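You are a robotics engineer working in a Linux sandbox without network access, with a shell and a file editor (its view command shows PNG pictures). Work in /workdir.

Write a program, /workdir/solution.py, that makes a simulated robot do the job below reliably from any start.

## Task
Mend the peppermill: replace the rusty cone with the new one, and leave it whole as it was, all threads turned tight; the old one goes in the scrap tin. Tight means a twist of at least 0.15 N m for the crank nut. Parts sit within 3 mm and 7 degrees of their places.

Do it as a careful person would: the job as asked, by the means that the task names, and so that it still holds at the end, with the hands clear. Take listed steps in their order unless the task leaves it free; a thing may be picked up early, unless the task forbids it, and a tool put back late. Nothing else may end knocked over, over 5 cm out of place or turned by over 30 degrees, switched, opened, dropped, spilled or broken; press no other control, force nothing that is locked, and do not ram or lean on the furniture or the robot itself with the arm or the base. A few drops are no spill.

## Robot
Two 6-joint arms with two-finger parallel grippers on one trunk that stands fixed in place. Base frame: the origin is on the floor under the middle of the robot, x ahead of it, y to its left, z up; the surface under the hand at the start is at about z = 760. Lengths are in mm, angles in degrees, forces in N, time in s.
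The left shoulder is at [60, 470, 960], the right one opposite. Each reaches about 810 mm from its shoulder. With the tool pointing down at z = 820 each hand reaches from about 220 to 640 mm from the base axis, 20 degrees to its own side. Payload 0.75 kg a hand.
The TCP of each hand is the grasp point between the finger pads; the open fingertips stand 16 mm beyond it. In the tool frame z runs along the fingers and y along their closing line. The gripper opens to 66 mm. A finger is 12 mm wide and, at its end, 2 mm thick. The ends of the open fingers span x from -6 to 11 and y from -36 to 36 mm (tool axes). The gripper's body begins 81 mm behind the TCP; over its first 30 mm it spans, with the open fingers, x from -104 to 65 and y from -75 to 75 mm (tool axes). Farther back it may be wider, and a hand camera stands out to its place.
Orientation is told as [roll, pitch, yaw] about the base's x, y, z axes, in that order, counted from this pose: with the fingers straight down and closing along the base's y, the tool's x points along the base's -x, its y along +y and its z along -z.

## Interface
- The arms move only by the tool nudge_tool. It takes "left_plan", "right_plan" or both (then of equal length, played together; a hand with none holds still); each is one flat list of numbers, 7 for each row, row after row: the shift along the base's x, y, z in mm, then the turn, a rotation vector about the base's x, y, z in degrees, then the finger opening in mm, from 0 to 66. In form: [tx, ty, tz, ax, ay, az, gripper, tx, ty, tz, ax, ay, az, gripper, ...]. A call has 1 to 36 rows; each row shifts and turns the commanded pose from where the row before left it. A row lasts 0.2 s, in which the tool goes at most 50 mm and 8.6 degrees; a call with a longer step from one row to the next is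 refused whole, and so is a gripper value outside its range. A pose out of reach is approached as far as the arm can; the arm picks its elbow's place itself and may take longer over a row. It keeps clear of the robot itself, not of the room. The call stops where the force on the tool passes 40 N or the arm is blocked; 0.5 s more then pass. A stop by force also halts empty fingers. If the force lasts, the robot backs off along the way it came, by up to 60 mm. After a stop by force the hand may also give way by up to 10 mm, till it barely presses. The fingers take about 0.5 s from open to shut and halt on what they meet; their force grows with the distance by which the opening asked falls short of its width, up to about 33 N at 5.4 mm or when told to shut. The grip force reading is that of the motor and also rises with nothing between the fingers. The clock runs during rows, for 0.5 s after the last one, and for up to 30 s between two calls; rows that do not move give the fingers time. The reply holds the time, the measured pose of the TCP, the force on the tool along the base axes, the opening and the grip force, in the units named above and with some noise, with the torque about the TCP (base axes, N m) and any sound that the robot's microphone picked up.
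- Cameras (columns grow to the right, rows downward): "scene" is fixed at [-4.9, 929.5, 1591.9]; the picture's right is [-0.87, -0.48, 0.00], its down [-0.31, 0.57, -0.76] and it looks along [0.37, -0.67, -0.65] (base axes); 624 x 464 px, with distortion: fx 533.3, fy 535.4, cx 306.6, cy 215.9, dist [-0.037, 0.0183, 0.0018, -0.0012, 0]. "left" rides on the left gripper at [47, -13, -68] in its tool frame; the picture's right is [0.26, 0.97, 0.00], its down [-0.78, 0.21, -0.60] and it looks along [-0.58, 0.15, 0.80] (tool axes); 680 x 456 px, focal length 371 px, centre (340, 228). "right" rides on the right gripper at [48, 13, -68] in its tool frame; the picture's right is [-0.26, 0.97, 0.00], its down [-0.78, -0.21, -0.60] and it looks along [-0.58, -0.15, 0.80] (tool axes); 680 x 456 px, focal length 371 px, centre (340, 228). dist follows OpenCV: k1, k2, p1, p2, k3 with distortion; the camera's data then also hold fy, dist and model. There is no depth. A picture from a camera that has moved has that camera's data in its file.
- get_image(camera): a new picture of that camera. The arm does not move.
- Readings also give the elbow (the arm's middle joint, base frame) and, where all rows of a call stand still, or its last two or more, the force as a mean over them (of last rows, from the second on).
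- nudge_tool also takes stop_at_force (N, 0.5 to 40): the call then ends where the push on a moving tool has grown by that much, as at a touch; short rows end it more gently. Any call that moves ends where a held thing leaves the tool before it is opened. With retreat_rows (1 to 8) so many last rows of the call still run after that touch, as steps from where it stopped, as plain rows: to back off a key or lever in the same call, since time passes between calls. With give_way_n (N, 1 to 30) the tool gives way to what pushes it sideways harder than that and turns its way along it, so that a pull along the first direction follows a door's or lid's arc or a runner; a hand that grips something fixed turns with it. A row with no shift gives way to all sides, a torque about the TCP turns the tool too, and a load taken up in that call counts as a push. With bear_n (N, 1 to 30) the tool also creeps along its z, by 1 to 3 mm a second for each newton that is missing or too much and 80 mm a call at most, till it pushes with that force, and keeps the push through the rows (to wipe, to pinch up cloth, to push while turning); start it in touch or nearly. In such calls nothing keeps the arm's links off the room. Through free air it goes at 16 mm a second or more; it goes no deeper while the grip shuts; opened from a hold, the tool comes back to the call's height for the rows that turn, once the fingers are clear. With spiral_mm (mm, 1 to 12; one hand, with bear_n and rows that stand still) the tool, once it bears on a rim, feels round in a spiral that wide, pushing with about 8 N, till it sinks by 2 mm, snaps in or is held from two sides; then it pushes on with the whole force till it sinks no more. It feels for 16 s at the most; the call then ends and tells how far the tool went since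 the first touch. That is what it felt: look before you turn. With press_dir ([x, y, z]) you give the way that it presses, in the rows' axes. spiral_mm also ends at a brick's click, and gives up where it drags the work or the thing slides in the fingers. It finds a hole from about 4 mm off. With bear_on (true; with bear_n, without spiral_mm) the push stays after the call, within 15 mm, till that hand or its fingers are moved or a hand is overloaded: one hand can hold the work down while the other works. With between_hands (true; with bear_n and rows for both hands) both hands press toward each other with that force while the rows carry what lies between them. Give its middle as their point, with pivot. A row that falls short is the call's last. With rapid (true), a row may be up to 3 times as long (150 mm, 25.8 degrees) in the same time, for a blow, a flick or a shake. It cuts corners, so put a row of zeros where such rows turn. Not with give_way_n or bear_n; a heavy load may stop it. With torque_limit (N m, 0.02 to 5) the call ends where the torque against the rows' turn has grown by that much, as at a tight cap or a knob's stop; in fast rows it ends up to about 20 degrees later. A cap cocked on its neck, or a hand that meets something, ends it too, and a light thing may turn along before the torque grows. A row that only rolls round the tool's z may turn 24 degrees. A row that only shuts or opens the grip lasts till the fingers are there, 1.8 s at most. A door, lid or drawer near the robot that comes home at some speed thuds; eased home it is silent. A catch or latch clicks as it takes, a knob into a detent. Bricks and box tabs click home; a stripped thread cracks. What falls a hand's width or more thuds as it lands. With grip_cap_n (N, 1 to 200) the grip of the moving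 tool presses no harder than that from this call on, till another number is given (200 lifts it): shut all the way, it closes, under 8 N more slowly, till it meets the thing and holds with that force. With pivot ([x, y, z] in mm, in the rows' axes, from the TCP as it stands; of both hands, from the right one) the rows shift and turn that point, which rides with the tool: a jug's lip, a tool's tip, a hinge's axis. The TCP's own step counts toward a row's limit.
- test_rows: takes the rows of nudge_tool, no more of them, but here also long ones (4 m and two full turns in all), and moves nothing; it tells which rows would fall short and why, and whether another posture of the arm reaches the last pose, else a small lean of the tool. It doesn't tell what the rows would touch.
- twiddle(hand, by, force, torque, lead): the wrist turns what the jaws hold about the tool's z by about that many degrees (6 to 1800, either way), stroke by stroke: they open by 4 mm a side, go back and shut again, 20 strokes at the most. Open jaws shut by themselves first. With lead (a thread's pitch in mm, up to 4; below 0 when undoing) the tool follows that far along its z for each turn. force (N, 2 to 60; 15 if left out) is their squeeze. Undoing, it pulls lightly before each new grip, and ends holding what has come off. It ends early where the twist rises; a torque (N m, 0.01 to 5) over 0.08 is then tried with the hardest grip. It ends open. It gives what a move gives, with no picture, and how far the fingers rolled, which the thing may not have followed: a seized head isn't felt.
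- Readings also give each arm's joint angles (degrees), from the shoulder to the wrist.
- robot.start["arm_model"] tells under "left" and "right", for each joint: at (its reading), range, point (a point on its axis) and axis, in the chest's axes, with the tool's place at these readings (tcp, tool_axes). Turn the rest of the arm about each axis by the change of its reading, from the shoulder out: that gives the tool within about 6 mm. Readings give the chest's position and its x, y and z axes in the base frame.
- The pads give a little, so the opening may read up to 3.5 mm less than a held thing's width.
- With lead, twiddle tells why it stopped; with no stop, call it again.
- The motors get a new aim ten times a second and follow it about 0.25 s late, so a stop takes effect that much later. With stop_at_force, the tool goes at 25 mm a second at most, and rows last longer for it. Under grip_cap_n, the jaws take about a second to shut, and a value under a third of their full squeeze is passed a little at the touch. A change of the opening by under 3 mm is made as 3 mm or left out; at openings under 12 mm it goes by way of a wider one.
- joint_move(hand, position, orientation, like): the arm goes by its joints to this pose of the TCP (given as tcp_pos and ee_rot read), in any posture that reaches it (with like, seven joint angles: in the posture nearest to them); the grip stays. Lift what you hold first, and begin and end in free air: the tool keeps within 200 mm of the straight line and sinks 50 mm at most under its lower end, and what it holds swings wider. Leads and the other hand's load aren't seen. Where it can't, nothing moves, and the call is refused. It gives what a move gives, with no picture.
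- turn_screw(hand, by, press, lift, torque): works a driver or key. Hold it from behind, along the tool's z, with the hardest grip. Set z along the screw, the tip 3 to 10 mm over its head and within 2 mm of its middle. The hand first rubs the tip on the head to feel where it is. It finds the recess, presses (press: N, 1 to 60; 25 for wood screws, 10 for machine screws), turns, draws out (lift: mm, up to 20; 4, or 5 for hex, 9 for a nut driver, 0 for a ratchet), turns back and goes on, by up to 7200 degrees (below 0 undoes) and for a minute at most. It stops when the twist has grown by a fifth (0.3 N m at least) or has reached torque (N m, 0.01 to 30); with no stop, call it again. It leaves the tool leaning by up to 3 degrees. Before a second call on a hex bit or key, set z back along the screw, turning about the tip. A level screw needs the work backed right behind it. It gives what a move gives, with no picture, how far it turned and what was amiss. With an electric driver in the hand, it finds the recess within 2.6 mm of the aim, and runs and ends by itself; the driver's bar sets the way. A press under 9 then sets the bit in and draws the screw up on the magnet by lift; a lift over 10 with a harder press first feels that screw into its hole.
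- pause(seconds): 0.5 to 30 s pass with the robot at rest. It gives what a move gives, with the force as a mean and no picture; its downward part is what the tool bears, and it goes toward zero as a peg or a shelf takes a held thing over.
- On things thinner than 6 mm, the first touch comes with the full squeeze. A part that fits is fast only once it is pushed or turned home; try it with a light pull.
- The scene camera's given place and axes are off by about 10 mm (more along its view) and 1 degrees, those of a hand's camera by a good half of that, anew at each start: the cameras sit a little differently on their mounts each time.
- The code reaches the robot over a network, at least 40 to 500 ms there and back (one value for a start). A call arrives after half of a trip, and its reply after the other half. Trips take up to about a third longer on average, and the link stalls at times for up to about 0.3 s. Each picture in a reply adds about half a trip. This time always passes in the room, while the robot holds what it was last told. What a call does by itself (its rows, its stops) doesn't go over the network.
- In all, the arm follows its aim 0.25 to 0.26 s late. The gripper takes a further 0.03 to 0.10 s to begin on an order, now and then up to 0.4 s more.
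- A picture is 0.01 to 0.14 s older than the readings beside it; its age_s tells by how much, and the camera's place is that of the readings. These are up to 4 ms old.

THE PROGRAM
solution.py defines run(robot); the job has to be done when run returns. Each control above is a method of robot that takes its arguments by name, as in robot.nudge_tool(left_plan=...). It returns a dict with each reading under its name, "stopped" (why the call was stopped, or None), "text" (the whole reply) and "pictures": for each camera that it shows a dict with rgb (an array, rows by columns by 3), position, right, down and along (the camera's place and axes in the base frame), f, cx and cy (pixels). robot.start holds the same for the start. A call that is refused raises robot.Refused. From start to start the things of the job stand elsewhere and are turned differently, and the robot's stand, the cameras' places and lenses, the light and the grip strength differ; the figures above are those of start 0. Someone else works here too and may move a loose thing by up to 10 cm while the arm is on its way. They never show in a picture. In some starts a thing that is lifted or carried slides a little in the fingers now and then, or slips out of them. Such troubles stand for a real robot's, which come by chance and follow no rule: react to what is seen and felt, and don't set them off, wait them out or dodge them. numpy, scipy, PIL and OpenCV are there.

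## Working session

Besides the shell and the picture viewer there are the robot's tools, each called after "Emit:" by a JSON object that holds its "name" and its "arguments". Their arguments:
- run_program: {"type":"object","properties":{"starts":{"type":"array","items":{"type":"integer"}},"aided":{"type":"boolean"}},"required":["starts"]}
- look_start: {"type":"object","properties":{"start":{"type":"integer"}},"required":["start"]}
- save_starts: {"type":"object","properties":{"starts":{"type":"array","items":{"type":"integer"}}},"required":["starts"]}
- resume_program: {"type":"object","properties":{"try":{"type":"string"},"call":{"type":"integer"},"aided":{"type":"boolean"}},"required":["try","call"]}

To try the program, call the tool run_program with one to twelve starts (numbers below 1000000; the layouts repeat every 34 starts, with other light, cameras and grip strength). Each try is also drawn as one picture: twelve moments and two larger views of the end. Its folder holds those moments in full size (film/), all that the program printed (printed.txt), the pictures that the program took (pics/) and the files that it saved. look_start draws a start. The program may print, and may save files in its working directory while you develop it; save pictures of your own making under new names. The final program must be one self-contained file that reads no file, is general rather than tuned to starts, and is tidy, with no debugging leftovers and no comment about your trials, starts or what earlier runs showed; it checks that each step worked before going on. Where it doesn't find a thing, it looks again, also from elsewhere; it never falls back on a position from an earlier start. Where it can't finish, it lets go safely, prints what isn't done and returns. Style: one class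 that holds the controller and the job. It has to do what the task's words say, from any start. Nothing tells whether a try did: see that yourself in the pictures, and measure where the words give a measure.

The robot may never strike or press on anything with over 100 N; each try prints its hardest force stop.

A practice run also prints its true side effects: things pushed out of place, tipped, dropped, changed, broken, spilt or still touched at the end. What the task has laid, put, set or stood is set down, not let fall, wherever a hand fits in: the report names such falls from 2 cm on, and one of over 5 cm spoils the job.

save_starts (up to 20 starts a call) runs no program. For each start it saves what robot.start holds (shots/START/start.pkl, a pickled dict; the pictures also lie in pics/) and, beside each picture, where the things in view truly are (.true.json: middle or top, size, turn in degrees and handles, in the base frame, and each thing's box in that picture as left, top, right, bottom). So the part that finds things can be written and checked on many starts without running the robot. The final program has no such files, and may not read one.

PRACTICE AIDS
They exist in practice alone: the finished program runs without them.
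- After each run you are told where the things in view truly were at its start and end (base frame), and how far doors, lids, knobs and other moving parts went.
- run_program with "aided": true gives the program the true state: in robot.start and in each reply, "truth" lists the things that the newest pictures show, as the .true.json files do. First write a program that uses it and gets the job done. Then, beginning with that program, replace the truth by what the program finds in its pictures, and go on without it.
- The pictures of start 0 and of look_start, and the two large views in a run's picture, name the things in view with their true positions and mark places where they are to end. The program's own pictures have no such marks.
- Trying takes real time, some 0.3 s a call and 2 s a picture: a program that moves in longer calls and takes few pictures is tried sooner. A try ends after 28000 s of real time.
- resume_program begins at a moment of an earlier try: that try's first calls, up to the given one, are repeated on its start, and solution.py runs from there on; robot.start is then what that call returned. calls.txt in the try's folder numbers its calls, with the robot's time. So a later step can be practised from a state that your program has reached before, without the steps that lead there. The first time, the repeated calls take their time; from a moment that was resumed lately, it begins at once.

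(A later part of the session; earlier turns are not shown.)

```bash
cd /workdir; ls; wc -l src/*; cat build.sh; cat src/a_geometry.py
```

```text
__pycache__
build.sh
core.py
pics
runs
shots
solution.py
src
start0
tools
v
  107 src/a_geometry.py
  271 src/b_shapes.py
  108 src/c_models.py
  443 src/d_job.py
   52 src/dev.py
  384 src/e_job.py
    9 src/exp.py
 1374 total
#!/bin/bash
# build.sh [exp-file] [state.pkl]: dev build;  build.sh final: final build
cd /workdir
cat src/[a-e]_*.py > core.py
if [ "$1" = final ]; then cp core.py solution.py; else
  cat core.py src/dev.py src/${1:-exp}.py > solution.py
  if [ -n "$2" ]; then echo "STATE = '$(base64 -w0 $2)'" >> solution.py; fi
fi
python3 -m py_compile solution.py
"""Mends the peppermill: takes it apart, swaps the rusty cone for the new one, and rebuilds it."""

from operator import itemgetter
from types import SimpleNamespace

import cv2
import numpy as np
from numpy.linalg import inv, norm
from scipy import ndimage
from scipy.optimize import least_squares
from scipy.spatial import ConvexHull
from scipy.spatial.transform import Rotation


# Poses are 4 x 4 matrices; lengths are in mm and angles in degrees.

DOWN = np.diag([-1.0, 1.0, -1.0])
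JOINTS = [0, 1, 3, 4, 5, 6]


def turn(vector):
    return cv2.Rodrigues(np.radians(np.asarray(vector, float)))[0]


def angles(rotation):
    return Rotation.from_matrix(rotation).as_rotvec(degrees=True)


def pose(position=(0, 0, 0), rotation=np.eye(3)):
    matrix = np.eye(4)
    matrix[:3, :3], matrix[:3, 3] = rotation, position
    return matrix


def upright(position, yaw=0.0):
    return pose(position, turn([0, 0, yaw]))


def pointing(position, yaw, lean=0.0):
    """The pose of a hand that faces along yaw, its fingers leaning forward from straight down."""
    return pose(position, turn([0, 0, yaw]) @ turn([0, -lean, 0]) @ DOWN)


def raised(place, height):
    return pose((0, 0, height)) @ place


def shifted(place, step):
    return place @ pose(step[:3], turn(step[3:]))


def carry(matrix, points):
    return np.asarray(points, float) @ matrix[:3, :3].T + matrix[:3, 3]


def difference(to, start):
    """The shift and the turn, in the outer frame's axes, that lead from one pose to another."""
    return np.append(to[:3, 3] - start[:3, 3], angles(to[:3, :3] @ start[:3, :3].T))


def advanced(place, step):
    return pose(place[:3, 3] + step[:3], turn(step[3:]) @ place[:3, :3])


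def bearing(vector):
    return np.degrees(np.arctan2(vector[1], vector[0]))


def heading(yaw):
    return turn([0, 0, yaw])[:, 0]


def wrapped(angle, period=360):
    return (angle + period / 2) % period - period / 2


def slant(place):
    return np.degrees(np.arccos(np.clip(place[2, 2], -1, 1)))


def rigid(axes):
    return Rotation.from_matrix(np.transpose(axes)).as_matrix()


def kinematics(arm, joints):
    """The tool's pose at these joint angles, and its Jacobian."""
    frame, axes, points = np.eye(4), [], []
    for axis, point, change in zip(arm.axes, arm.points, joints - arm.rest):
        axes.append(frame[:3, :3] @ axis)
        points.append(carry(frame, point))
        rotation = turn(axis * change)
        frame = frame @ pose(point - rotation @ point, rotation)
    tool = frame @ arm.tool
    return tool, np.vstack([np.radians(np.cross(axes, tool[:3, 3] - np.array(points))).T, np.transpose(axes)])


def solve_joints(arm, target, joints):
    for _ in range(30):
        tool, jacobian = kinematics(arm, joints)
        error = difference(target, tool)
        if np.abs(error).max() < 0.005:
            break
        step = np.linalg.solve(jacobian.T @ jacobian + 1e-4 * np.eye(6), jacobian.T @ error)
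        joints = joints + step * min(1, 15 / np.abs(step).max())
    return joints
```

```bash
cd /workdir; cat src/b_shapes.py src/c_models.py
```

```text
# A thing is modelled as a list of convex solids, whose outline is fitted to the edges in a picture.

SCORE = itemgetter(0)


def solid(points):
    hull = ConvexHull(points)
    first, second = np.repeat(np.arange(len(hull.simplices)), 3), hull.neighbors.ravel()
    ends = hull.simplices[:, [[1, 2], [0, 2], [0, 1]]].reshape(-1, 2)
    bend = np.sum(hull.equations[first, :3] * hull.equations[second, :3], axis=1)
    keep = (first < second) & (bend < 0.9999)
    return SimpleNamespace(planes=np.unique(hull.equations.round(5), axis=0), ends=hull.points[ends[keep]],
                           sides=hull.equations[np.stack([first, second], 1)[keep]], sharp=bend[keep] < 0.8)


def lathe(profile, x=0.0, y=0.0, facets=40):
    arc = np.linspace(0, 2 * np.pi, facets, endpoint=False)
    return solid([(x + r * np.cos(a), y + r * np.sin(a), z) for r, z in profile for a in arc])


def block(xs, ys, zs):
    return solid([(x, y, z) for x in xs for y in ys for z in zs])


def wires(segments):
    """Bare edges that are seen from every side and hide nothing."""
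    sides = np.tile([[0, 0, 0, 1.0], [0, 0, 0, -1.0]], (len(segments), 1, 1))
    return SimpleNamespace(planes=sides[0, :1], ends=np.array(segments, float), sides=sides,
                           sharp=np.zeros(len(segments), bool))


def ring(radius, z, x=0.0, y=0.0, sides=32):
    arc = np.linspace(0, 2 * np.pi, sides + 1) + np.pi / 4
    points = np.stack([x + radius * np.cos(arc), y + radius * np.sin(arc), z + 0 * arc], 1)
    return wires(np.stack([points[:-1], points[1:]], 1))


def placed(solids, place):
    back = inv(place)
    return [SimpleNamespace(planes=body.planes @ back, ends=carry(place, body.ends), sides=body.sides @ back,
                            sharp=body.sharp) for body in solids]


def distances(points, solids):
    """No more than each point's distance from the nearest solid; below zero inside one."""
    return np.min([(points @ body.planes[:, :3].T + body.planes[:, 3]).max(1)
                   for body in solids if len(body.planes) > 1], axis=0)


def hidden(points, eye, solids):
    covered = np.zeros(len(points), bool)
    for body in solids:
        normals, offsets = body.planes[:, :3], body.planes[:, 3] + 0.4
        here, there = points @ normals.T + offsets, eye @ normals.T + offsets
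        crossing = here / (here - there + 1e-12)
        enter = np.where(here > 0, np.where(there > 0, 2, crossing), 0).max(1)
        leave = np.where((here <= 0) & (there > 0), crossing, 1).min(1)
        covered |= enter < leave
    return covered


def outline(solids, eye, spacing):
    """Evenly spaced points, with their tangents, on the silhouettes and creases that the eye sees."""
    points, tangents = [], []
    for body in solids:
        facing = body.sides @ np.append(eye, 1) > 0
        shown = (facing[:, 0] != facing[:, 1]) | (facing.all(1) & body.sharp)
        starts, stops = body.ends[shown].transpose(1, 0, 2)
        length = norm(stops - starts, axis=1)
        count = np.diff(np.round(np.append(0, np.cumsum(length)) / spacing)).astype(int)
        edge = np.repeat(np.arange(len(starts)), count)
        share = (np.arange(len(edge)) - np.repeat(np.cumsum(count) - count, count) + 0.5) / count[edge]
        points.append(starts[edge] + (stops - starts)[edge] * share[:, None])
        tangents.append(((stops - starts) / length[:, None])[edge])
    points, tangents = np.vstack(points), np.vstack(tangents)
    seen = ~hidden(points, eye, solids)
    return points[seen], tangents[seen]


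def prepare(picture, camera):
    """A view: the picture's colours and their slopes, the camera's pose, and which pixels are of use."""
    rgb = np.asarray(picture["rgb"], np.float32) / 255
    lab = cv2.cvtColor(rgb ** 0.8, cv2.COLOR_RGB2Lab)
    smooth = cv2.GaussianBlur(lab * np.float32([1, 1.4, 1.4]), (0, 0), 0.9)
    return SimpleNamespace(picture=picture, lab=lab, camera=camera, focal=picture["f"],
                           slopes=[cv2.Sobel(smooth, -1, dx, 1 - dx, scale=1 / 8) for dx in (1, 0)],
                           centre=np.array([picture["cx"], picture["cy"]]) - 0.5,
                           free=np.ones(lab.shape[:2], np.uint8))


def project(view, points, place=np.eye(4)):
    points = carry(inv(view.camera) @ place, points)
    return view.focal * points[..., :2] / np.maximum(points[..., 2:], 1) + view.centre


def ray(view, pixel):
    direction = view.camera[:3, :3] @ np.append((pixel - view.centre) / view.focal, 1)
    return direction / norm(direction)


def on_level(view, pixel, height):
    direction = ray(view, pixel)
    return view.camera[:3, 3] + direction * (height - view.camera[2, 3]) / min(direction[2], -0.05)


def sample(image, pixels):
    pixels = pixels.astype(np.float32)
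    return cv2.remap(image, pixels[..., 0], pixels[..., 1], cv2.INTER_LINEAR)


def silhouette(view, solids, place, margin=0):
    mask = np.zeros(view.free.shape, np.uint8)
    for body in solids:
        pixels = project(view, body.ends.reshape(-1, 3), place).clip(-5000, 5000)
        cv2.fillConvexPoly(mask, cv2.convexHull(pixels.round().astype(np.int32)), 1)
    return cv2.dilate(mask, np.ones((2 * margin + 1,) * 2)) > 0


def contour(view, solids, place, pitch=3):
    """The outline's points, their pixels, its normals there, and which of the pixels are of use."""
    eye = carry(inv(place), view.camera[:3, 3])
    points, tangents = outline(solids, eye, pitch * norm(eye) / view.focal)
    pixels = project(view, points, place)
    ahead = project(view, points + 0.1 * tangents, place) - pixels
    normals = ahead[:, ::-1] * [1, -1] / (norm(ahead, axis=1, keepdims=True) + 1e-9)
    usable = ((pixels > 3) & (pixels < np.array(view.free.shape[::-1]) - 4)).all(1)
    usable[usable] = view.free[tuple(pixels[usable].round().astype(int).T[::-1])] > 0
    return points, pixels, normals, usable


def edge_peaks(view, pixels, normals, reach):
    """Where edges cross each normal of the outline, and how strong they are."""
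    steps = np.arange(-reach - 1, reach + 2.0)
    line = pixels[:, None] + steps[:, None] * normals[:, None]
    gx, gy = (sample(slope, line) for slope in view.slopes)
    nx, ny = normals[:, None, :1], normals[:, None, 1:]
    across, along = norm(gx * nx + gy * ny, axis=-1), norm(gx * ny - gy * nx, axis=-1)
    left, middle, right = across[:, :-2], across[:, 1:-1], across[:, 2:]
    peak = (middle > left) & (middle >= right) & (sample(view.free, line)[:, 1:-1] > 0)
    offset = steps[1:-1] + peak * 0.5 * (left - right) / np.minimum(left + right - 2 * middle, -1e-6)
    strength = np.maximum(middle - 1.5 * along[:, 1:-1] - 0.3, 0) * peak
    return offset, strength / (strength + 1.5)


def edge_maps(view):
    """For each of twelve directions, the strength of the edges that face that way."""
    gx, gy = view.slopes
    xx, xy, yy = (gx * gx).sum(2), (gx * gy).sum(2), (gy * gy).sum(2)
    steepness = [np.sqrt(np.abs(c * c * xx + 2 * c * s * xy + s * s * yy))
                 for c, s, _ in np.float32([heading(angle) for angle in range(0, 180, 15)])]
    strengths = [np.maximum(steepness[k] - 1.5 * steepness[k - 6] - 0.3, 0) for k in range(12)]
    return np.array([255 * cv2.blur(strength / (strength + 1.5), (3, 3)) * view.free for strength in strengths], np.uint8)


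def widened(maps, width):
    return np.array([cv2.blur(cv2.dilate(strength, np.ones((width, width))), (width, width)) for strength in maps])


def directions(normals):
    return np.round(bearing(normals.T) / 15).astype(int) % 12


def slide(view, maps, solids, guesses, reach):
    """Slides the outline of each guess over the picture; gives score, guess and the guess swung round the eye
    to where it fits best, the best first."""
    border, side = 2 * reach, 2 * reach + 1
    maps = [np.pad(strength, border) for strength in maps]
    free, eye, found = np.pad(view.free, border).astype(np.float32), view.camera[:3, 3], []
    for guess in guesses:
        _, pixels, normals, _ = contour(view, solids, guess, 4)
        corners = pixels.round().astype(int) + reach
        inside = ((corners >= 0) & (corners <= np.array(free.shape[::-1]) - side)).all(1)
        if inside.sum() < 10:
            continue
        total, count = np.zeros((2, side, side), np.float32)
        for (x, y), k in zip(corners[inside], directions(normals[inside])):
            total += maps[k][y:y + side, x:x + side]
            count += free[y:y + side, x:x + side]
        scores = total / np.maximum(count, 0.7 * len(pixels))
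        shift = np.array(np.unravel_index(scores.argmax(), scores.shape)[::-1]) - reach
        middle = pixels[inside].mean(0)
        swing = turn(np.degrees(np.cross(ray(view, middle), ray(view, middle + shift))))
        found.append((scores.max(), guess, pose(eye - swing @ eye, swing) @ guess))
    return sorted(found, key=SCORE, reverse=True)


def shake(view, ladder, solids, start, spread):
    """Tries a crowd of poses round the start, then ever closer round the best of them."""
    points, _, normals, usable = contour(view, solids, start, 5)
    points, normals = points[usable], normals[usable]
    if len(points) < 8:
        return start
    middle, best, random = points.mean(0), np.zeros((1, 6)), np.random.default_rng(0)
    for maps, share in zip(ladder, (1, 0.5, 0.25, 0.12)):
        steps = best[random.integers(len(best), size=1000)] + random.normal(size=(1000, 6)) * spread * share
        moved = points + steps[:, None, :3] + np.cross(np.radians(steps[:, None, 3:]), points - middle)
        pixels = project(view, moved, start).round().astype(int).clip(0, np.array(view.free.shape[::-1]) - 1)
        best = steps[np.argsort(-maps[directions(normals), pixels[..., 1], pixels[..., 0]].mean(1))[:15]]
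    return shifted(start @ pose(middle), best[0]) @ pose(-middle)


def refine(views, solids, guess, spread, reaches=(10, 5, 3), start=None):
    """Fits the outline to the edges nearby; spread is how far the guess may be off along and about its axes.

    Gives the mean strength of the edges under the outline, and the pose."""
    place = guess if start is None else start
    stiffness = np.diag(1 / np.square(spread))

    def travel(to):
        return np.concatenate([np.sum((project(view, points, to) - pixels) * normals, 1)
                               for view, points, pixels, normals in traces])

    for reach in reaches:
        contours = [(view, *contour(view, solids, place)) for view in views]
        traces = [(view, points[usable], pixels[usable], normals[usable])
                  for view, points, pixels, normals, usable in contours if usable.sum() > 10]
        if not traces:
            return 0.0, guess
        offset, strength = np.concatenate([edge_peaks(view, *trace, reach) for view, _, *trace in traces], 1)
        slope = np.stack([travel(shifted(place, 0.01 * axis)) for axis in np.eye(6)], 1) / 0.01
        for width in np.geomspace(reach / 2, max(reach / 5, 0.7), 6):
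            moved = travel(place)
            pull = strength * np.exp(-0.5 * ((offset - moved[:, None]) / width) ** 2)
            total = pull.sum(1)
            error = (pull * offset).sum(1) / (total + 1e-9) - moved
            weight = total / (total + 0.3) * np.minimum(total, 1) ** 0.5 / (6 * width ** 2)
            away = difference(inv(guess) @ place, np.eye(4))
            place = shifted(place, np.linalg.solve(slope.T * weight @ slope + stiffness,
                                                   slope.T * weight @ error - stiffness @ away))
    return total.sum() / max(len(total), 0.4 * sum(len(entry[1]) for entry in contours)), place


def locate(view, solids, guesses, reach, spread, keep=3):
    """The best fits, with their scores, within reach pixels of the guesses, the best first."""
    maps, fits = edge_maps(view), []
    ladder = [widened(maps, width) for width in (7, 5, 3, 1)]
    for _, guess, swung in slide(view, maps, solids, guesses, reach)[:keep]:
        start = shake(view, ladder, solids, swung, np.minimum(spread, (3, 3, 7, 8, 8, 8)))
        fits.append(refine([view], solids, pose(start[:3, 3], guess[:3, :3]), spread, (6, 3, 3), start))
    return sorted(fits, key=SCORE, reverse=True) or [(0.0, guesses[0])]


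def tint(view):
    """Each pixel's hue and its strength of colour."""
    a, b = cv2.GaussianBlur(view.lab, (0, 0), 1.5).transpose(2, 0, 1)[1:]
    return bearing((a, b)), np.hypot(a, b)


def bare_table(view):
    """The pixels that show the smooth green of the table."""
    hue, chroma = tint(view)
    green = (norm(np.dstack(view.slopes), axis=2) < 2.5) & (np.abs(wrapped(hue - 165)) < 50) & (chroma > 3)
    if not green.any():
        return green
    own = np.abs(wrapped(hue - 180 - np.median(wrapped(hue[green] - 180)))) < 22
    return green & own & (chroma > 0.4 * np.median(chroma[green]))


def warm(view, chroma):
    """The pixels that are red, orange or brown, and at least this strong in colour."""
    hue, strength = tint(view)
    return (hue > 10) & (hue < 100) & (strength > chroma)


def covering(view, mask, points, size):
    """The share of a patch of this size round each point that the mask covers in the picture."""
    width = max(int(size * view.focal / np.median(norm(points - view.camera[:3, 3], axis=-1))), 1)
    share = cv2.blur((mask & (view.free > 0)).astype(np.float32), (width, width))
    return sample(share, project(view, points)[None])[0]


# The hand. Finger corners are in the tool's axes, y counted outward from the finger's inner face.

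OPEN = 66.0
PINCH = 10.0
MOUNT = {"left": pose((47.5, -12.5, -67.9), rigid([[0.256, 0.9667, 0], [-0.7757, 0.2053, -0.5967],
                                                    [-0.5769, 0.1527, 0.8025]])),
         "right": pose((47.5, 12.5, -67.9), rigid([[-0.256, 0.9667, 0], [-0.7757, -0.2053, -0.5967],
                                                   [-0.5769, -0.1527, 0.8025]]))}
FINGER_EDGES = np.array([[[8.55, 0.1, 16], [-1.95, 0, 16]], [[9.3, 2.2, 11.7], [13.8, 14.4, -12.8]],
                         [[-3, 0.3, 13], [-14.95, 3.6, -20]]])
FINGER_HULL = np.array([[8.55, 0, 16], [-1.95, 0, 16], [19, 29, -42], [-28, 7, -56], [17, 3.6, -42],
                        [-26, 50, -50], [23, 40, -30]])
FINGER_SKIN = np.array([(3 + side * (6 + 0.25 * back), share * (2 + 0.45 * back), 16 - back)
                        for back in range(0, 96, 8) for side in (-1, 0, 1) for share in (0, 1)])
BODY_SKIN = np.array([(x, y, z) for x in np.linspace(-104, 65, 9) for y in np.linspace(-75, 75, 8) for z in (-81, -111)]
                     + [(x, y, -55) for x in (35, 65) for y in (-30, 0, 30)]
                     + [(*55 * heading(yaw)[:2], z) for yaw in range(0, 360, 30) for z in (-140, -175, -210)])

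# The arm: the distance from wrist to TCP, the longest useful stretch from shoulder to wrist, each joint's
# friction play, and the smallest step that it follows.

WRIST = 200.0
STRETCH = 590.0
PLAY = np.array([0.25, 0.65, 0.4, 0.08, 0.12, 0.2])
LEAST_STEP = np.array([0.12, 0.2, 0.3, 0.02, 0.02, 0.1])


def both_fingers(points, gap):
    return [points * [1, side, 1] + [0, side * gap / 2, 0] for side in (-1, 1)]


def hand_skin(gap):
    """Points on the hand, and the room that each of them needs."""
    points = np.vstack([*both_fingers(FINGER_SKIN, gap), BODY_SKIN])
    return points, np.minimum(0.15 * (16 - points[:, 2]), 10)


# The mill stands on its origin with x along the crank; each part has its origin under its own middle.

BASE = [block((-56.8, 56.8), (-56.8, 56.8), (0, 7.5)), block((-49.8, 49.8), (-49.8, 49.8), (6.5, 71.5)),
        block((-54.4, 54.4), (-54.4, 54.4), (70, 76.8)), lathe([(21.5, 78), (21.5, 81.8), (19.5, 84)]),
        lathe([(5, 84), (5, 161)], facets=24), block((-3.5, 3.5), (-3.5, 3.5), (161, 169)),
        lathe([(2.9, 170), (2.9, 181.3), (1.8, 183)], facets=24)]
BASE += [ring(3, 78.5, x, y) for x in (-43, 43) for y in (-43, 43)]
PIN_TOP = 183
BOARD = [block((-50, 50), (-50, 50), (0, 10)), lathe([(4.5, 10), (4.5, 22)], facets=16)]
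TIN = [solid([(x + 10 * np.cos(a), y + 10 * np.sin(a), z) for x in (-45, 45) for y in (-35, 35)
              for a in np.arange(16) * np.pi / 8 for z in (0, 25)])]
ENVELOPE = [block((-57, 57), (-69, 57), (0, 79)), lathe([(31, 0), (31, 150), (18, 186)], facets=12)]
KNOB_ENVELOPE = [block((-15, 82), (-20, 20), (145, 197))]

CONE = [lathe([(16.4, 0), (16.1, 11), (9.6, 24.4)]), lathe([(9.1, 24.4), (9.1, 38)]), ring(5.4, 38), ring(5.4, 38),
        ring(9.1, 38), wires([[r * heading(yaw) + (0, 0, z) for r, z in rib] for yaw in np.arange(16) * 22.5
                              for rib in (((16.9, 1), (16.5, 11)), ((16.5, 11), (10, 23.5)))])]
HOPPER = [lathe([(26.5, 0), (26.5, 39)]), lathe([(26.5, 37.3), (30.05, 41), (30.05, 60)]), ring(26.95, 60)]
LID = [lathe([(31, 5.7), (31, 8.5), (10, 15.7)]), lathe([(10, 15.7), (10, 28)]), ring(5.5, 28),
       lathe([(26.5, 0), (26.5, 6)])]
CRANK = [block((-9.95, 9.95), (-9.95, 9.95), (0, 10)), block((9.9, 74.5), (-5.9, 5.9), (0.5, 4.6)),
         lathe([(6.4, 5.3), (10.75, 11.2), (10.75, 30.3), (6.1, 34.8)], 66), ring(5.5, 10, sides=4)]
NUT = [lathe([(11.75, 0), (11.75, 14.2), (7.8, 18.6), (2, 20.2)])]


def part(shape, seat, width, hold, steps, tilts, sure=0.3):
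    """seat is its height on the mill; it is held at the height hold, where it is width wide; on its way down
    the shaft it passes the steps; tilts are those at which it can rest on the table; a fit that scores sure is
    believed."""
    return SimpleNamespace(shape=shape, seat=seat, width=width, hold=hold, steps=steps, tilts=tilts, sure=sure,
                           corners=np.unique(np.vstack([body.ends[:, 0] for body in shape]), axis=0))


PARTS = {"nut": part(NUT, 170, 24, 10.5, (183,), (0, 90)),
         "crank": part(CRANK, 160, 20, 8.5, (183, 170), (0, 88, -88)),
         "lid": part(LID, 132, 20, 23.5, (183, 170, 161, 138), (0, 137, 180)),
         "hopper": part(HOPPER, 78, 60, 48, (122, 84), (0, 87, 180)),
         "old cone": part(CONE, 84, 18, 31.5, (), (0, 105), 0.2),
         "new cone": part(CONE, 84, 18, 31.5, (183, 170, 161), (0, 27, 105), 0.2)}
THREAD = 6.0
PITCH = 1.0

# The table is charted in square cells.

CELL = 4
CELLS = np.stack(np.meshgrid(np.arange(100, 820, CELL), np.arange(-460, 820, CELL), indexing="ij"), -1)


def charted(chart, points):
    cells = np.clip(np.round((points[..., :2] - CELLS[0, 0]) / CELL).astype(int), 0, np.array(chart.shape) - 1)
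    return chart[cells[..., 0], cells[..., 1]]


def middle(name, place):
    corners = carry(place, PARTS[name].corners)
    return (corners.min(0) + corners.max(0)) / 2


def resting(name, point, rotation):
    """The pose of a part that is turned so and rests on the level of this point, with its middle over it."""
    turned = pose(rotation=rotation)
    lowest = carry(turned, PARTS[name].corners)[:, 2].min()
    return pose(point - np.append(middle(name, turned)[:2], lowest), rotation)


def grasping(name, yaw, lean):
    """The hand's pose, in the part's frame, as it holds the part."""
    height = PARTS[name].hold + 4 * min(abs(np.sin(np.radians(lean))), 0.5)
    return pointing((0, 0, height), yaw, lean) @ pose((0, 0, -PINCH))
```

```bash
cd /workdir; cat src/d_job.py
```

```text
LEFT, RIGHT = "left", "right"
SURVEY = {LEFT: [pointing((330, y, 1060), 0, -20) for y in (560, 360, 170, 30)],
          RIGHT: [pointing((340, y, 1060), 0, -20) for y in (-310, -180, -50)]}
ASIDE = {LEFT: pointing((320, 380, 1060), 0), RIGHT: pointing((320, -330, 1060), 0)}
SURE = 0.36
LOOSE = (10, 10, 6, 12, 12, 12)
STROKE = 270
STEEPEST = 72
FEELERS = [np.zeros(3)] * 2 + [size * heading(yaw + 45 * size) for size in (1, 2) for yaw in (0, 180, 90, 270)]


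class Trouble(Exception):
    """A step did not work out; another attempt may."""


class Mender:
    def __init__(self, robot):
        self.robot = robot
        self.reply = robot.start
        self.arms = {hand: self.read_arm(hand) for hand in (LEFT, RIGHT)}
        self.table = 760.0
        self.mill = self.board = self.tin = None
        self.fitted = dict.fromkeys(["old cone", "hopper", "lid", "crank", "nut"], 0.0)
        self.places = {}
        self.scrapped = self.tight = False
        self.setbacks = 0
        self.room = np.zeros(CELLS.shape[:2])
        self.walls = np.zeros(CELLS.shape[:2])
        self.surface = np.ones(CELLS.shape[:2], bool)

    # The arms

    def read_arm(self, hand):
        model, chest = self.reply["arm_model"][hand], np.array(self.reply["chest position"])
        axes = np.array(model["axis"])[JOINTS]
        arm = SimpleNamespace(axes=axes / norm(axes, axis=1, keepdims=True),
                              points=np.array(model["point"])[JOINTS] + chest, rest=np.array(model["at"])[JOINTS],
                              limits=np.array(model["range"])[JOINTS].T,
                              tool=pose(chest + model["tcp"], rigid(model["tool_axes"])), offsets=np.zeros(6),
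                              base=np.eye(4), doubt=4, sag=np.zeros(6), gap=OPEN, mount=MOUNT[hand],
                              nod=np.eye(4), command=self.read_tool(hand), held=None, grip=None)
        arm.joints = solve_joints(arm, self.read_tool(hand), arm.rest)
        arm.told_mount = inv(self.read_tool(hand)) @ self.read_camera(self.reply["pictures"][hand])
        return arm

    def read_tool(self, hand):
        rotation = Rotation.from_euler("xyz", self.reply[hand + "_ee_rot"], degrees=True).as_matrix()
        return pose(self.reply[hand + "_tcp_pos"], rotation @ DOWN)

    @staticmethod
    def read_camera(picture):
        return pose(picture["position"], rigid([picture["right"], picture["down"], picture["along"]]))

    def take_reply(self, reply):
        self.reply = reply
        for hand, arm in self.arms.items():
            arm.joints = solve_joints(arm, self.read_tool(hand), np.array(reply[hand + "_joint angles"])[JOINTS])

    def tool(self, hand, joints=None):
        """Where the hand truly is at these joint readings, by the calibration."""
        arm = self.arms[hand]
        return arm.base @ kinematics(arm, (arm.joints if joints is None else joints) + arm.offsets)[0]

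    def joints_for(self, hand, target, near=None):
        arm = self.arms[hand]
        if near is None:
            radial = self.radial(hand, target[:3, 3])
            near = np.array([-radial, 15, 80, 0, 80, wrapped(bearing(target[:, 1]) - 90 - radial)])
        joints = solve_joints(arm, inv(arm.base) @ target, near + arm.offsets) - arm.offsets
        return np.append(joints[:5], wrapped(joints[5]))

    def radial(self, hand, point):
        return bearing(np.asarray(point)[:2] - self.arms[hand].points[1, :2])

    def outreach(self, hand, target):
        """The line from the shoulder to the wrist."""
        arm = self.arms[hand]
        return carry(target, (0, 0, -WRIST)) - carry(arm.base, arm.points[1])

    def drawn_in(self, hand, target):
        """The pose, brought toward the shoulder as far as the arm's length asks."""
        line = self.outreach(hand, target)
        excess = norm(line[:2]) - np.sqrt(max(STRETCH ** 2 - line[2] ** 2, 0))
        return pose(-heading(bearing(line)) * max(excess, 0)) @ target

    def reaches(self, hand, target):
        """Whether the arm takes this pose with ease: off its joints' ends and off a straight elbow or wrist."""
        if norm(self.outreach(hand, target)) > STRETCH + 0.1:
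            return False
        joints, (low, high) = self.joints_for(hand, target), self.arms[hand].limits
        return bool(norm(difference(self.tool(hand, joints), target)) < 0.1 and abs(joints[3]) < 80
                    and joints[4] > 20 and (joints > low + 10).all() and (joints < high - 10).all())

    def anchor(self, hand):
        """Commands the present pose outright, so that the command is known exactly."""
        arm = self.arms[hand]
        arm.command = kinematics(arm, arm.joints + arm.sag)[0]
        orientation = Rotation.from_matrix(arm.command[:3, :3] @ DOWN).as_euler("xyz", degrees=True)
        self.take_reply(self.robot.joint_move(hand=hand, position=arm.command[:3, 3].tolist(),
                                              orientation=orientation.tolist()))

    def send(self, hand, commands, pace=8, **options):
        """Sends commanded poses as rows, each turning by pace degrees at the most."""
        arm, rows = self.arms[hand], []
        for command in commands:
            step = difference(command, arm.command)
            count = int(max(norm(step[:3]) / 48, norm(step[3:]) / pace)) + 1
            rows += [[*map(float, step / count), float(arm.gap)]] * count
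            arm.command = command
        for first in range(0, len(rows), 36):
            self.take_reply(self.robot.nudge_tool(**{hand + "_plan": sum(rows[first:first + 36], [])}))
            if self.reply["stopped"] or "out of reach" in self.reply["text"]:
                reason = self.reply["stopped"] or "a pose was out of reach"
                self.anchor(hand)
                raise Trouble(reason)

    def follow(self, hand, path, touching=False):
        """Leads the joints along a path, each commanded past its friction on the side that it moves to."""
        arm = self.arms[hand]
        play = np.clip(self.lag(hand) - arm.sag, -PLAY, PLAY)
        last, commands = arm.joints.copy(), []
        for index, joints in enumerate(path):
            way = path[min(index + 1, len(path) - 1)] - last
            moving = np.abs(way) > LEAST_STEP
            play[moving] = (np.sign(way) * PLAY)[moving]
            last[moving] = joints[moving]
            commands.append(kinematics(arm, joints + arm.sag + play)[0])
        self.send(hand, commands + commands[-1:])
        if not touching:
            lag = self.lag(hand)
            arm.sag = lag - np.clip(lag - arm.sag, -PLAY, PLAY)

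    def lag(self, hand):
        arm = self.arms[hand]
        return solve_joints(arm, arm.command, arm.joints) - arm.joints

    def relax(self, hand):
        """Lets the command ask for no more than staying here."""
        arm = self.arms[hand]
        self.send(hand, [kinematics(arm, arm.joints + arm.sag)[0]])

    def line(self, hand, joints, target, stride):
        """Joint angles on the straight line to a pose; the last joint turns the way that its ends allow."""
        end, unrolled = self.joints_for(hand, target), np.array([1, 1, 1, 1, 1, 0])
        start, near = self.tool(hand, joints * unrolled), joints * unrolled
        step = difference(self.tool(hand, end * unrolled), start)
        turning = norm(step[3:]) + abs(end[5] - joints[5])
        count = int(max(norm(step[:3]) / stride, turning / 7.5)) + 1
        path = []
        for share in np.arange(1, count + 1) / count:
            near = self.joints_for(hand, advanced(start, step * share), near)
            path.append(near + (1 - unrolled) * (joints + (end - joints) * share))
        return path

    def move(self, hand, target, stride=8, touching=False):
        target = self.drawn_in(hand, target) if norm(self.outreach(hand, target)) > STRETCH + 8 else target
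        self.follow(hand, self.line(hand, self.arms[hand].joints, target, stride), touching)

    def settle(self, hand, target, within=0.5, height=1.5):
        """Corrects the hand's pose; the wrist makes the steps that are too small for the big joints."""
        arm = self.arms[hand]
        weights = np.array([1, 1, min(1, within / height), 0.5, 0.5, 0.5])
        for _ in range(6):
            error = difference(target, self.tool(hand))
            if norm(error[:2]) < within and abs(error[2]) < height and norm(error[3:]) < 0.6 + within:
                break
            jacobian = kinematics(arm, arm.joints)[1]
            step = np.linalg.solve(jacobian, error)
            free = (np.abs(step) > LEAST_STEP) | (np.arange(6) > 2)
            step[:] = 0
            step[free] = np.linalg.lstsq(jacobian[:, free] * weights[:, None], error * weights, rcond=None)[0]
            self.follow(hand, [arm.joints + step * min(1, 4 / np.abs(step).max())])

    def lower(self, hand, target, heights):
        """Goes down through these heights over a pose; gives the one at which something holds it up, or None."""
        for height in heights:
            self.move(hand, raised(target, height), stride=6, touching=True)
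            reached = self.tool(hand)[2, 3] - target[2, 3]
            if reached > height + 3:
                return reached
        return None

    def roll(self, hand, angle, rise=0.0):
        """Turns the hand about its own axis, clockwise as seen from the wrist."""
        start, count = self.arms[hand].command, int(abs(angle) / 20) + 1
        self.send(hand, [shifted(start, np.array([0, 0, -rise, 0, 0, angle]) * (k + 1) / count)
                         for k in range(count)], pace=24)

    def set_gap(self, hand, gap):
        arm = self.arms[hand]
        arm.gap = min(gap, OPEN)
        self.send(hand, [arm.command] * 2)

    def holds(self, hand, name):
        return self.arms[hand].gap == 0 and abs(self.reply[hand + "_finger_gap"] - PARTS[name].width + 1) < 4

    # Keeping clear of things

    def obstacles(self, spare=()):
        solids = [body for name, place in self.places.items() if name not in spare
                  for body in placed(PARTS[name].shape, place)]
        for shape, place in ((BOARD, self.board), (TIN, self.tin)):
            solids += placed(shape, place) if place is not None and "tin" not in spare else []
        if self.mill is not None and "mill" not in spare:
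            solids += placed(ENVELOPE + (KNOB_ENVELOPE if "crank" in self.fitted else []), self.mill)
        return solids

    def headroom(self, points, solids):
        """How far each point is from the table, from what rises behind it, and from these solids."""
        height, wall = points[:, 2] - self.table, charted(self.walls, points)
        room = np.where(wall > 0, (height - wall) / 2, height)
        return np.minimum(room, distances(points, solids)) if solids else room

    def fits(self, hand, target, gap, solids, rise=40):
        """Whether the hand can come down to this pose from above."""
        points, need = hand_skin(gap)
        poses = (target, raised(target, rise))
        return (all((self.headroom(carry(place, points), solids) >= need).all() for place in poses)
                and all(self.reaches(hand, place) for place in poses))

    def clears(self, hand, place, solids, margin):
        """Whether the hand, and what it holds, has this much room to spare at a pose."""
        arm = self.arms[hand]
        points, need = hand_skin(max(arm.gap, self.reply[hand + "_finger_gap"]))
        if arm.held:
            load = carry(arm.grip, PARTS[arm.held].corners[::3])
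            points, need = np.vstack([points, load]), np.append(need, np.zeros(len(load)))
        return (self.headroom(carry(place, points), solids) > need + margin).all()

    def travel(self, hand, target):
        """Goes up, across and down to a pose, at the lowest level at which the hand and its load pass over all."""
        arm, solids = self.arms[hand], self.obstacles()
        start, target = self.tool(hand), self.drawn_in(hand, target)
        lowest = max(start[2, 3], target[2, 3])
        for level in np.arange(lowest, max(self.table + 350, lowest + 1), 15):
            up, over = (self.drawn_in(hand, raised(place, level - place[2, 3])) for place in (start, target))
            rise = self.line(hand, arm.joints, up, 30)
            across = self.line(hand, rise[-1], over, 35)
            if all(self.clears(hand, self.tool(hand, joints), solids, 18) for joints in across[:-1]):
                break
        self.follow(hand, rise + across + self.line(hand, across[-1], target, 20))

    # Seeing

    def look(self, hand):
        arm = self.arms[hand]
        picture = self.robot.get_image(camera=hand)["pictures"][hand]
        arm.joints = solve_joints(arm, self.read_camera(picture) @ inv(arm.told_mount), arm.joints)
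        view = prepare(picture, np.eye(4))
        view.hand, view.joints, view.gap = hand, arm.joints, self.reply[hand + "_finger_gap"]
        return self.aimed(view)

    def aimed(self, view, without=()):
        """The view as the present calibration places it, with the fingers and these solids left out."""
        arm, tool = self.arms[view.hand], self.tool(view.hand, view.joints)
        view = SimpleNamespace(**{**vars(view), "camera": tool @ arm.nod @ arm.mount})
        fingers = [solid(points) for points in both_fingers(FINGER_HULL, view.gap)]
        covered = silhouette(view, fingers, tool @ arm.nod, 4) | silhouette(view, without, np.eye(4), 4)
        view.free = (~covered).astype(np.uint8)
        return view

    def watch(self, hand, point, height, swing=0, lean=0):
        """Takes a picture with the hand this high over the table and the point in the clear between the fingers."""
        yaw = self.radial(hand, point) + swing
        for lean in range(lean, max(lean, 30) + 1, 4):
            back = (height + 70 - (point[2] - self.table)) * np.tan(np.radians(24 + lean)) - 47 - 1.1 * lean
            target = pointing((*(point - heading(yaw) * back)[:2], self.table + height), yaw, lean)
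            if norm(self.outreach(hand, target)) < STRETCH + 15:
                break
        solids = self.obstacles()
        while not self.clears(hand, self.drawn_in(hand, target), solids, 15):
            target = raised(target, 15)
        self.travel(hand, target)
        return self.look(hand)

    def sweep(self, hand, attempt=0):
        """Pictures of this hand's side of the table."""
        views = []
        for target in SURVEY[hand]:
            self.travel(hand, pose(((0, -40, 40)[attempt % 3], (0, -50, 50)[attempt % 3], 0)) @ target)
            views.append(self.look(hand))
        return views

    def calibrate_camera(self, views):
        """Finds where a hand's camera sits from the open fingers, which alone stay put from picture to picture."""
        mount = MOUNT[views[0].hand]
        picture = {**views[0].picture, "rgb": np.mean([view.picture["rgb"] for view in views], axis=0)}
        edges = [wires(points) for points in both_fingers(FINGER_EDGES, OPEN)]
        view = prepare(picture, mount)
        guesses = [pose(mount[:3, 2] * depth) for depth in range(-24, 25, 2)]
        score, tool = max((refine([view], edges, np.eye(4), (8, 8, 10, 0.5, 0.5, 0.5), start=start)
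                           for _, _, start in slide(view, edge_maps(view), edges, guesses, 70)[:5]), key=SCORE)
        if score < 0.55:
            raise Trouble("the fingers were not found in the picture")
        self.arms[views[0].hand].mount = inv(tool) @ mount
        return score

    def reconcile(self, hand, sightings):
        """Finds the joints' offsets and the camera's nod that explain these sightings of the mill; gives the misfits.

        The left arm's sightings say where the mill is; the right arm's are brought into line with that."""
        arm = self.arms[hand]
        weights = np.array([1, 1, 1, 3, 3, 3]) / 0.5
        spread = np.array([0.01, 0.4, 0.4, 3, 3, 3, 0.3, 0.3, 0.3, 100, 100, 100, 100])

        def stand(x):
            return upright(self.mill[:3, 3] + x[9:12], bearing(self.mill[:, 0]) + x[12])

        def errors(x):
            eye = inv(pose(rotation=turn(x[6:9])) @ arm.mount)
            return np.concatenate([difference(stand(x) @ inv(seen) @ eye, kinematics(arm, joints + x[:6])[0]) * weights
                                   for _, joints, seen in sightings] + [x / spread])

        fit = least_squares(errors, np.zeros(13), loss="soft_l1")
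        arm.offsets, arm.nod = fit.x[:6], pose(rotation=turn(fit.x[6:9]))
        if hand == LEFT:
            self.mill = stand(fit.x)
            self.table = self.mill[2, 3]
        else:
            arm.base = self.mill @ inv(stand(fit.x))
        return norm(fit.fun[:-13].reshape(-1, 6), axis=1) / 2

    def calibrate_arm(self, hand):
        """Calibrates an arm by pictures of the mill from several sides, and gives these pictures."""
        shape, views, fits = self.mill_shape(without=["crank"]), [], {}

        def sight(index, turns=(0,), depths=(-12, 0, 12)):
            view = self.aimed(views[index])
            guesses = [self.mill @ upright((0, 0, z), yaw) for yaw in turns for z in depths]
            score, place = locate(view, shape, guesses, 80, (15, 15, 10, 4, 4, 5), 2 + len(turns) // 3)[0]
            if score > max(SURE, fits.get(index, [0])[0]):
                fits[index] = score, view.joints, inv(view.camera) @ place
                self.mill = place if hand == LEFT else self.mill
                self.reconcile(hand, list(fits.values()))

        for height, swing, lean in ((300, 0, 0), (245, -50, 0), (245, 45, 0), (215, 0, 22), (235, 0, -8)):
            views.append(self.watch(hand, carry(self.mill, (0, 0, 95)), height, swing, lean))
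            sight(len(views) - 1, range(-45, 45, 10) if hand == LEFT and not fits else (0,))
        for index in range(len(views)):
            sight(index, depths=(0,))
        if len(fits) < 4 or np.median(self.reconcile(hand, list(fits.values()))) > 3:
            raise Trouble("the pictures of the mill do not agree")
        self.arms[hand].doubt = 1
        return views

    def face_crank(self, views):
        """Turns the mill's frame by the quarter turns that bring its x along the crank."""
        views, turns = [self.aimed(view) for view in views], [upright((0, 0, 0), yaw) for yaw in (0, 90, 180, 270)]
        scores = [refine(views, CRANK, self.part_on_mill("crank") @ quarter, (1, 1, 1, 1, 1, 4))[0] for quarter in turns]
        self.mill = self.mill @ turns[np.argmax(scores)]

    def part_on_mill(self, name):
        return raised(self.mill, PARTS[name].seat + self.fitted.get(name, 0))

    def mill_shape(self, without=()):
        return BASE + [body for name, height in self.fitted.items() if name not in without
                       for body in placed(PARTS[name].shape, pose((0, 0, PARTS[name].seat + height)))]

    def known(self, spare=None):
        """The mill and the loose parts, where they are thought to be."""
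        return placed(self.mill_shape(), self.mill) + [body for name, place in self.places.items() if name != spare
                                                       for body in placed(PARTS[name].shape, place)]

    def cells(self, height):
        return np.dstack([CELLS, np.full(CELLS.shape[:2], self.table + height)])

    def tally(self, views, test, height=0):
        """For each cell, whether the point this high over it is seen, and in what share of the views it passes."""
        points, (seen, passed) = self.cells(height), np.zeros((2, *CELLS.shape[:2]))
        for view in views:
            pixels, eye = project(view, points), view.camera[:3, 3]
            shown = sample(view.free, pixels) * (norm(points - eye, axis=2) < 2 * (eye[2] - self.table))
            seen += shown
            passed += shown * sample(test(view).astype(np.uint8), pixels)
        return seen > 0, passed / np.maximum(seen, 1)

    def spot(self, views, shape, height, chroma, yaws, without=()):
        """The best fit, with its score, of a large thing of warm colour that stands amid the bare table."""
        views = [self.aimed(view, without) for view in views]
        colour = ndimage.uniform_filter(self.tally(views, lambda view: warm(view, chroma), height)[1], 90 // CELL)
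        bare = ndimage.binary_closing(np.pad(self.tally(views, bare_table)[1] > 0.4, 60), np.ones((50, 1)))
        likely = colour * ndimage.uniform_filter(bare[60:-60, 60:-60] * 1.0, 140 // CELL) ** 2
        peaks = (likely == ndimage.maximum_filter(likely, 90 // CELL)) & (likely > 0.15)
        fits = [(0.0, None)]
        for point in self.cells(0)[peaks & (likely > 0.5 * likely.max())][:6]:
            middle, guesses = point + (0, 0, height), [upright(point, yaw) for yaw in yaws]
            shown = [covering(view, view.free > 0, middle[None], 150)[0] for view in views]
            for view in (views[k] for k in np.argsort(shown)[-2:] if shown[k] > 0.4):
                doubt = self.arms[view.hand].doubt
                fits += locate(view, shape, guesses, 45, (30, 30, 2 * doubt, doubt, doubt, 10), 2)
        return max(fits, key=SCORE)

    def spot_mill(self, views):
        score, mill = self.spot(views, self.mill_shape(without=["crank"]), 78, 28, range(0, 90, 10))
        if score < 0.2:
            raise Trouble("the mill was not found")
        self.mill = upright((*mill[:2, 3], self.table), bearing(mill[:, 0]))

    def spot_tin(self, views):
        score, tin = self.spot(views, TIN, 10, 28, range(0, 180, 15), self.known())
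        self.tin = upright((*tin[:2, 3], self.table), bearing(tin[:, 0])) if score > SURE else None

    def spot_board(self, views):
        tin = [] if self.tin is None else placed(TIN, self.tin)
        score, board = self.spot(views, BOARD, 10, 8, range(0, 90, 15), self.known() + tin)
        self.board = upright((*board[:2, 3], self.table), bearing(board[:, 0])) if score > SURE else None

    def chart(self, views):
        """Charts the table: the room round each cell, and how high the large things at its back may rise."""
        seen, bare = self.tally([self.aimed(view, self.known()) for view in views], bare_table)
        pieces = ndimage.label(bare >= 0.5)[0]
        free = pieces == np.bincount(pieces[pieces > 0]).argmax()
        self.room = ndimage.distance_transform_edt(free) * CELL
        pieces = ndimage.label(ndimage.binary_opening(np.pad(~free, 8, constant_values=True), iterations=3))[0]
        outside = (pieces == pieces[4, 4])[8:-8, 8:-8]
        self.surface = ~outside
        behind = outside & seen & (np.cumsum(free, axis=0) > 15)
        self.walls = np.minimum(2 * CELL * ndimage.distance_transform_edt(~free) * behind, 270)

    def survey(self):
        """Calibrates both arms, charts the table and finds the things on it."""
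        views = []
        for hand in (LEFT, RIGHT):
            self.anchor(hand)
        for hand, other in ((LEFT, RIGHT), (RIGHT, LEFT)):
            self.travel(other, ASIDE[other])
            for attempt in range(3):
                try:
                    swept = self.sweep(hand, attempt)
                    self.calibrate_camera(swept)
                    if hand == LEFT:
                        self.spot_mill(swept)
                    views += swept + self.calibrate_arm(hand)
                    break
                except Trouble:
                    if attempt == 2:
                        raise
            self.face_crank(views)
            self.chart(views)
        self.travel(RIGHT, ASIDE[RIGHT])
        self.spot_tin(views)
        self.spot_board(views)
        return views
```

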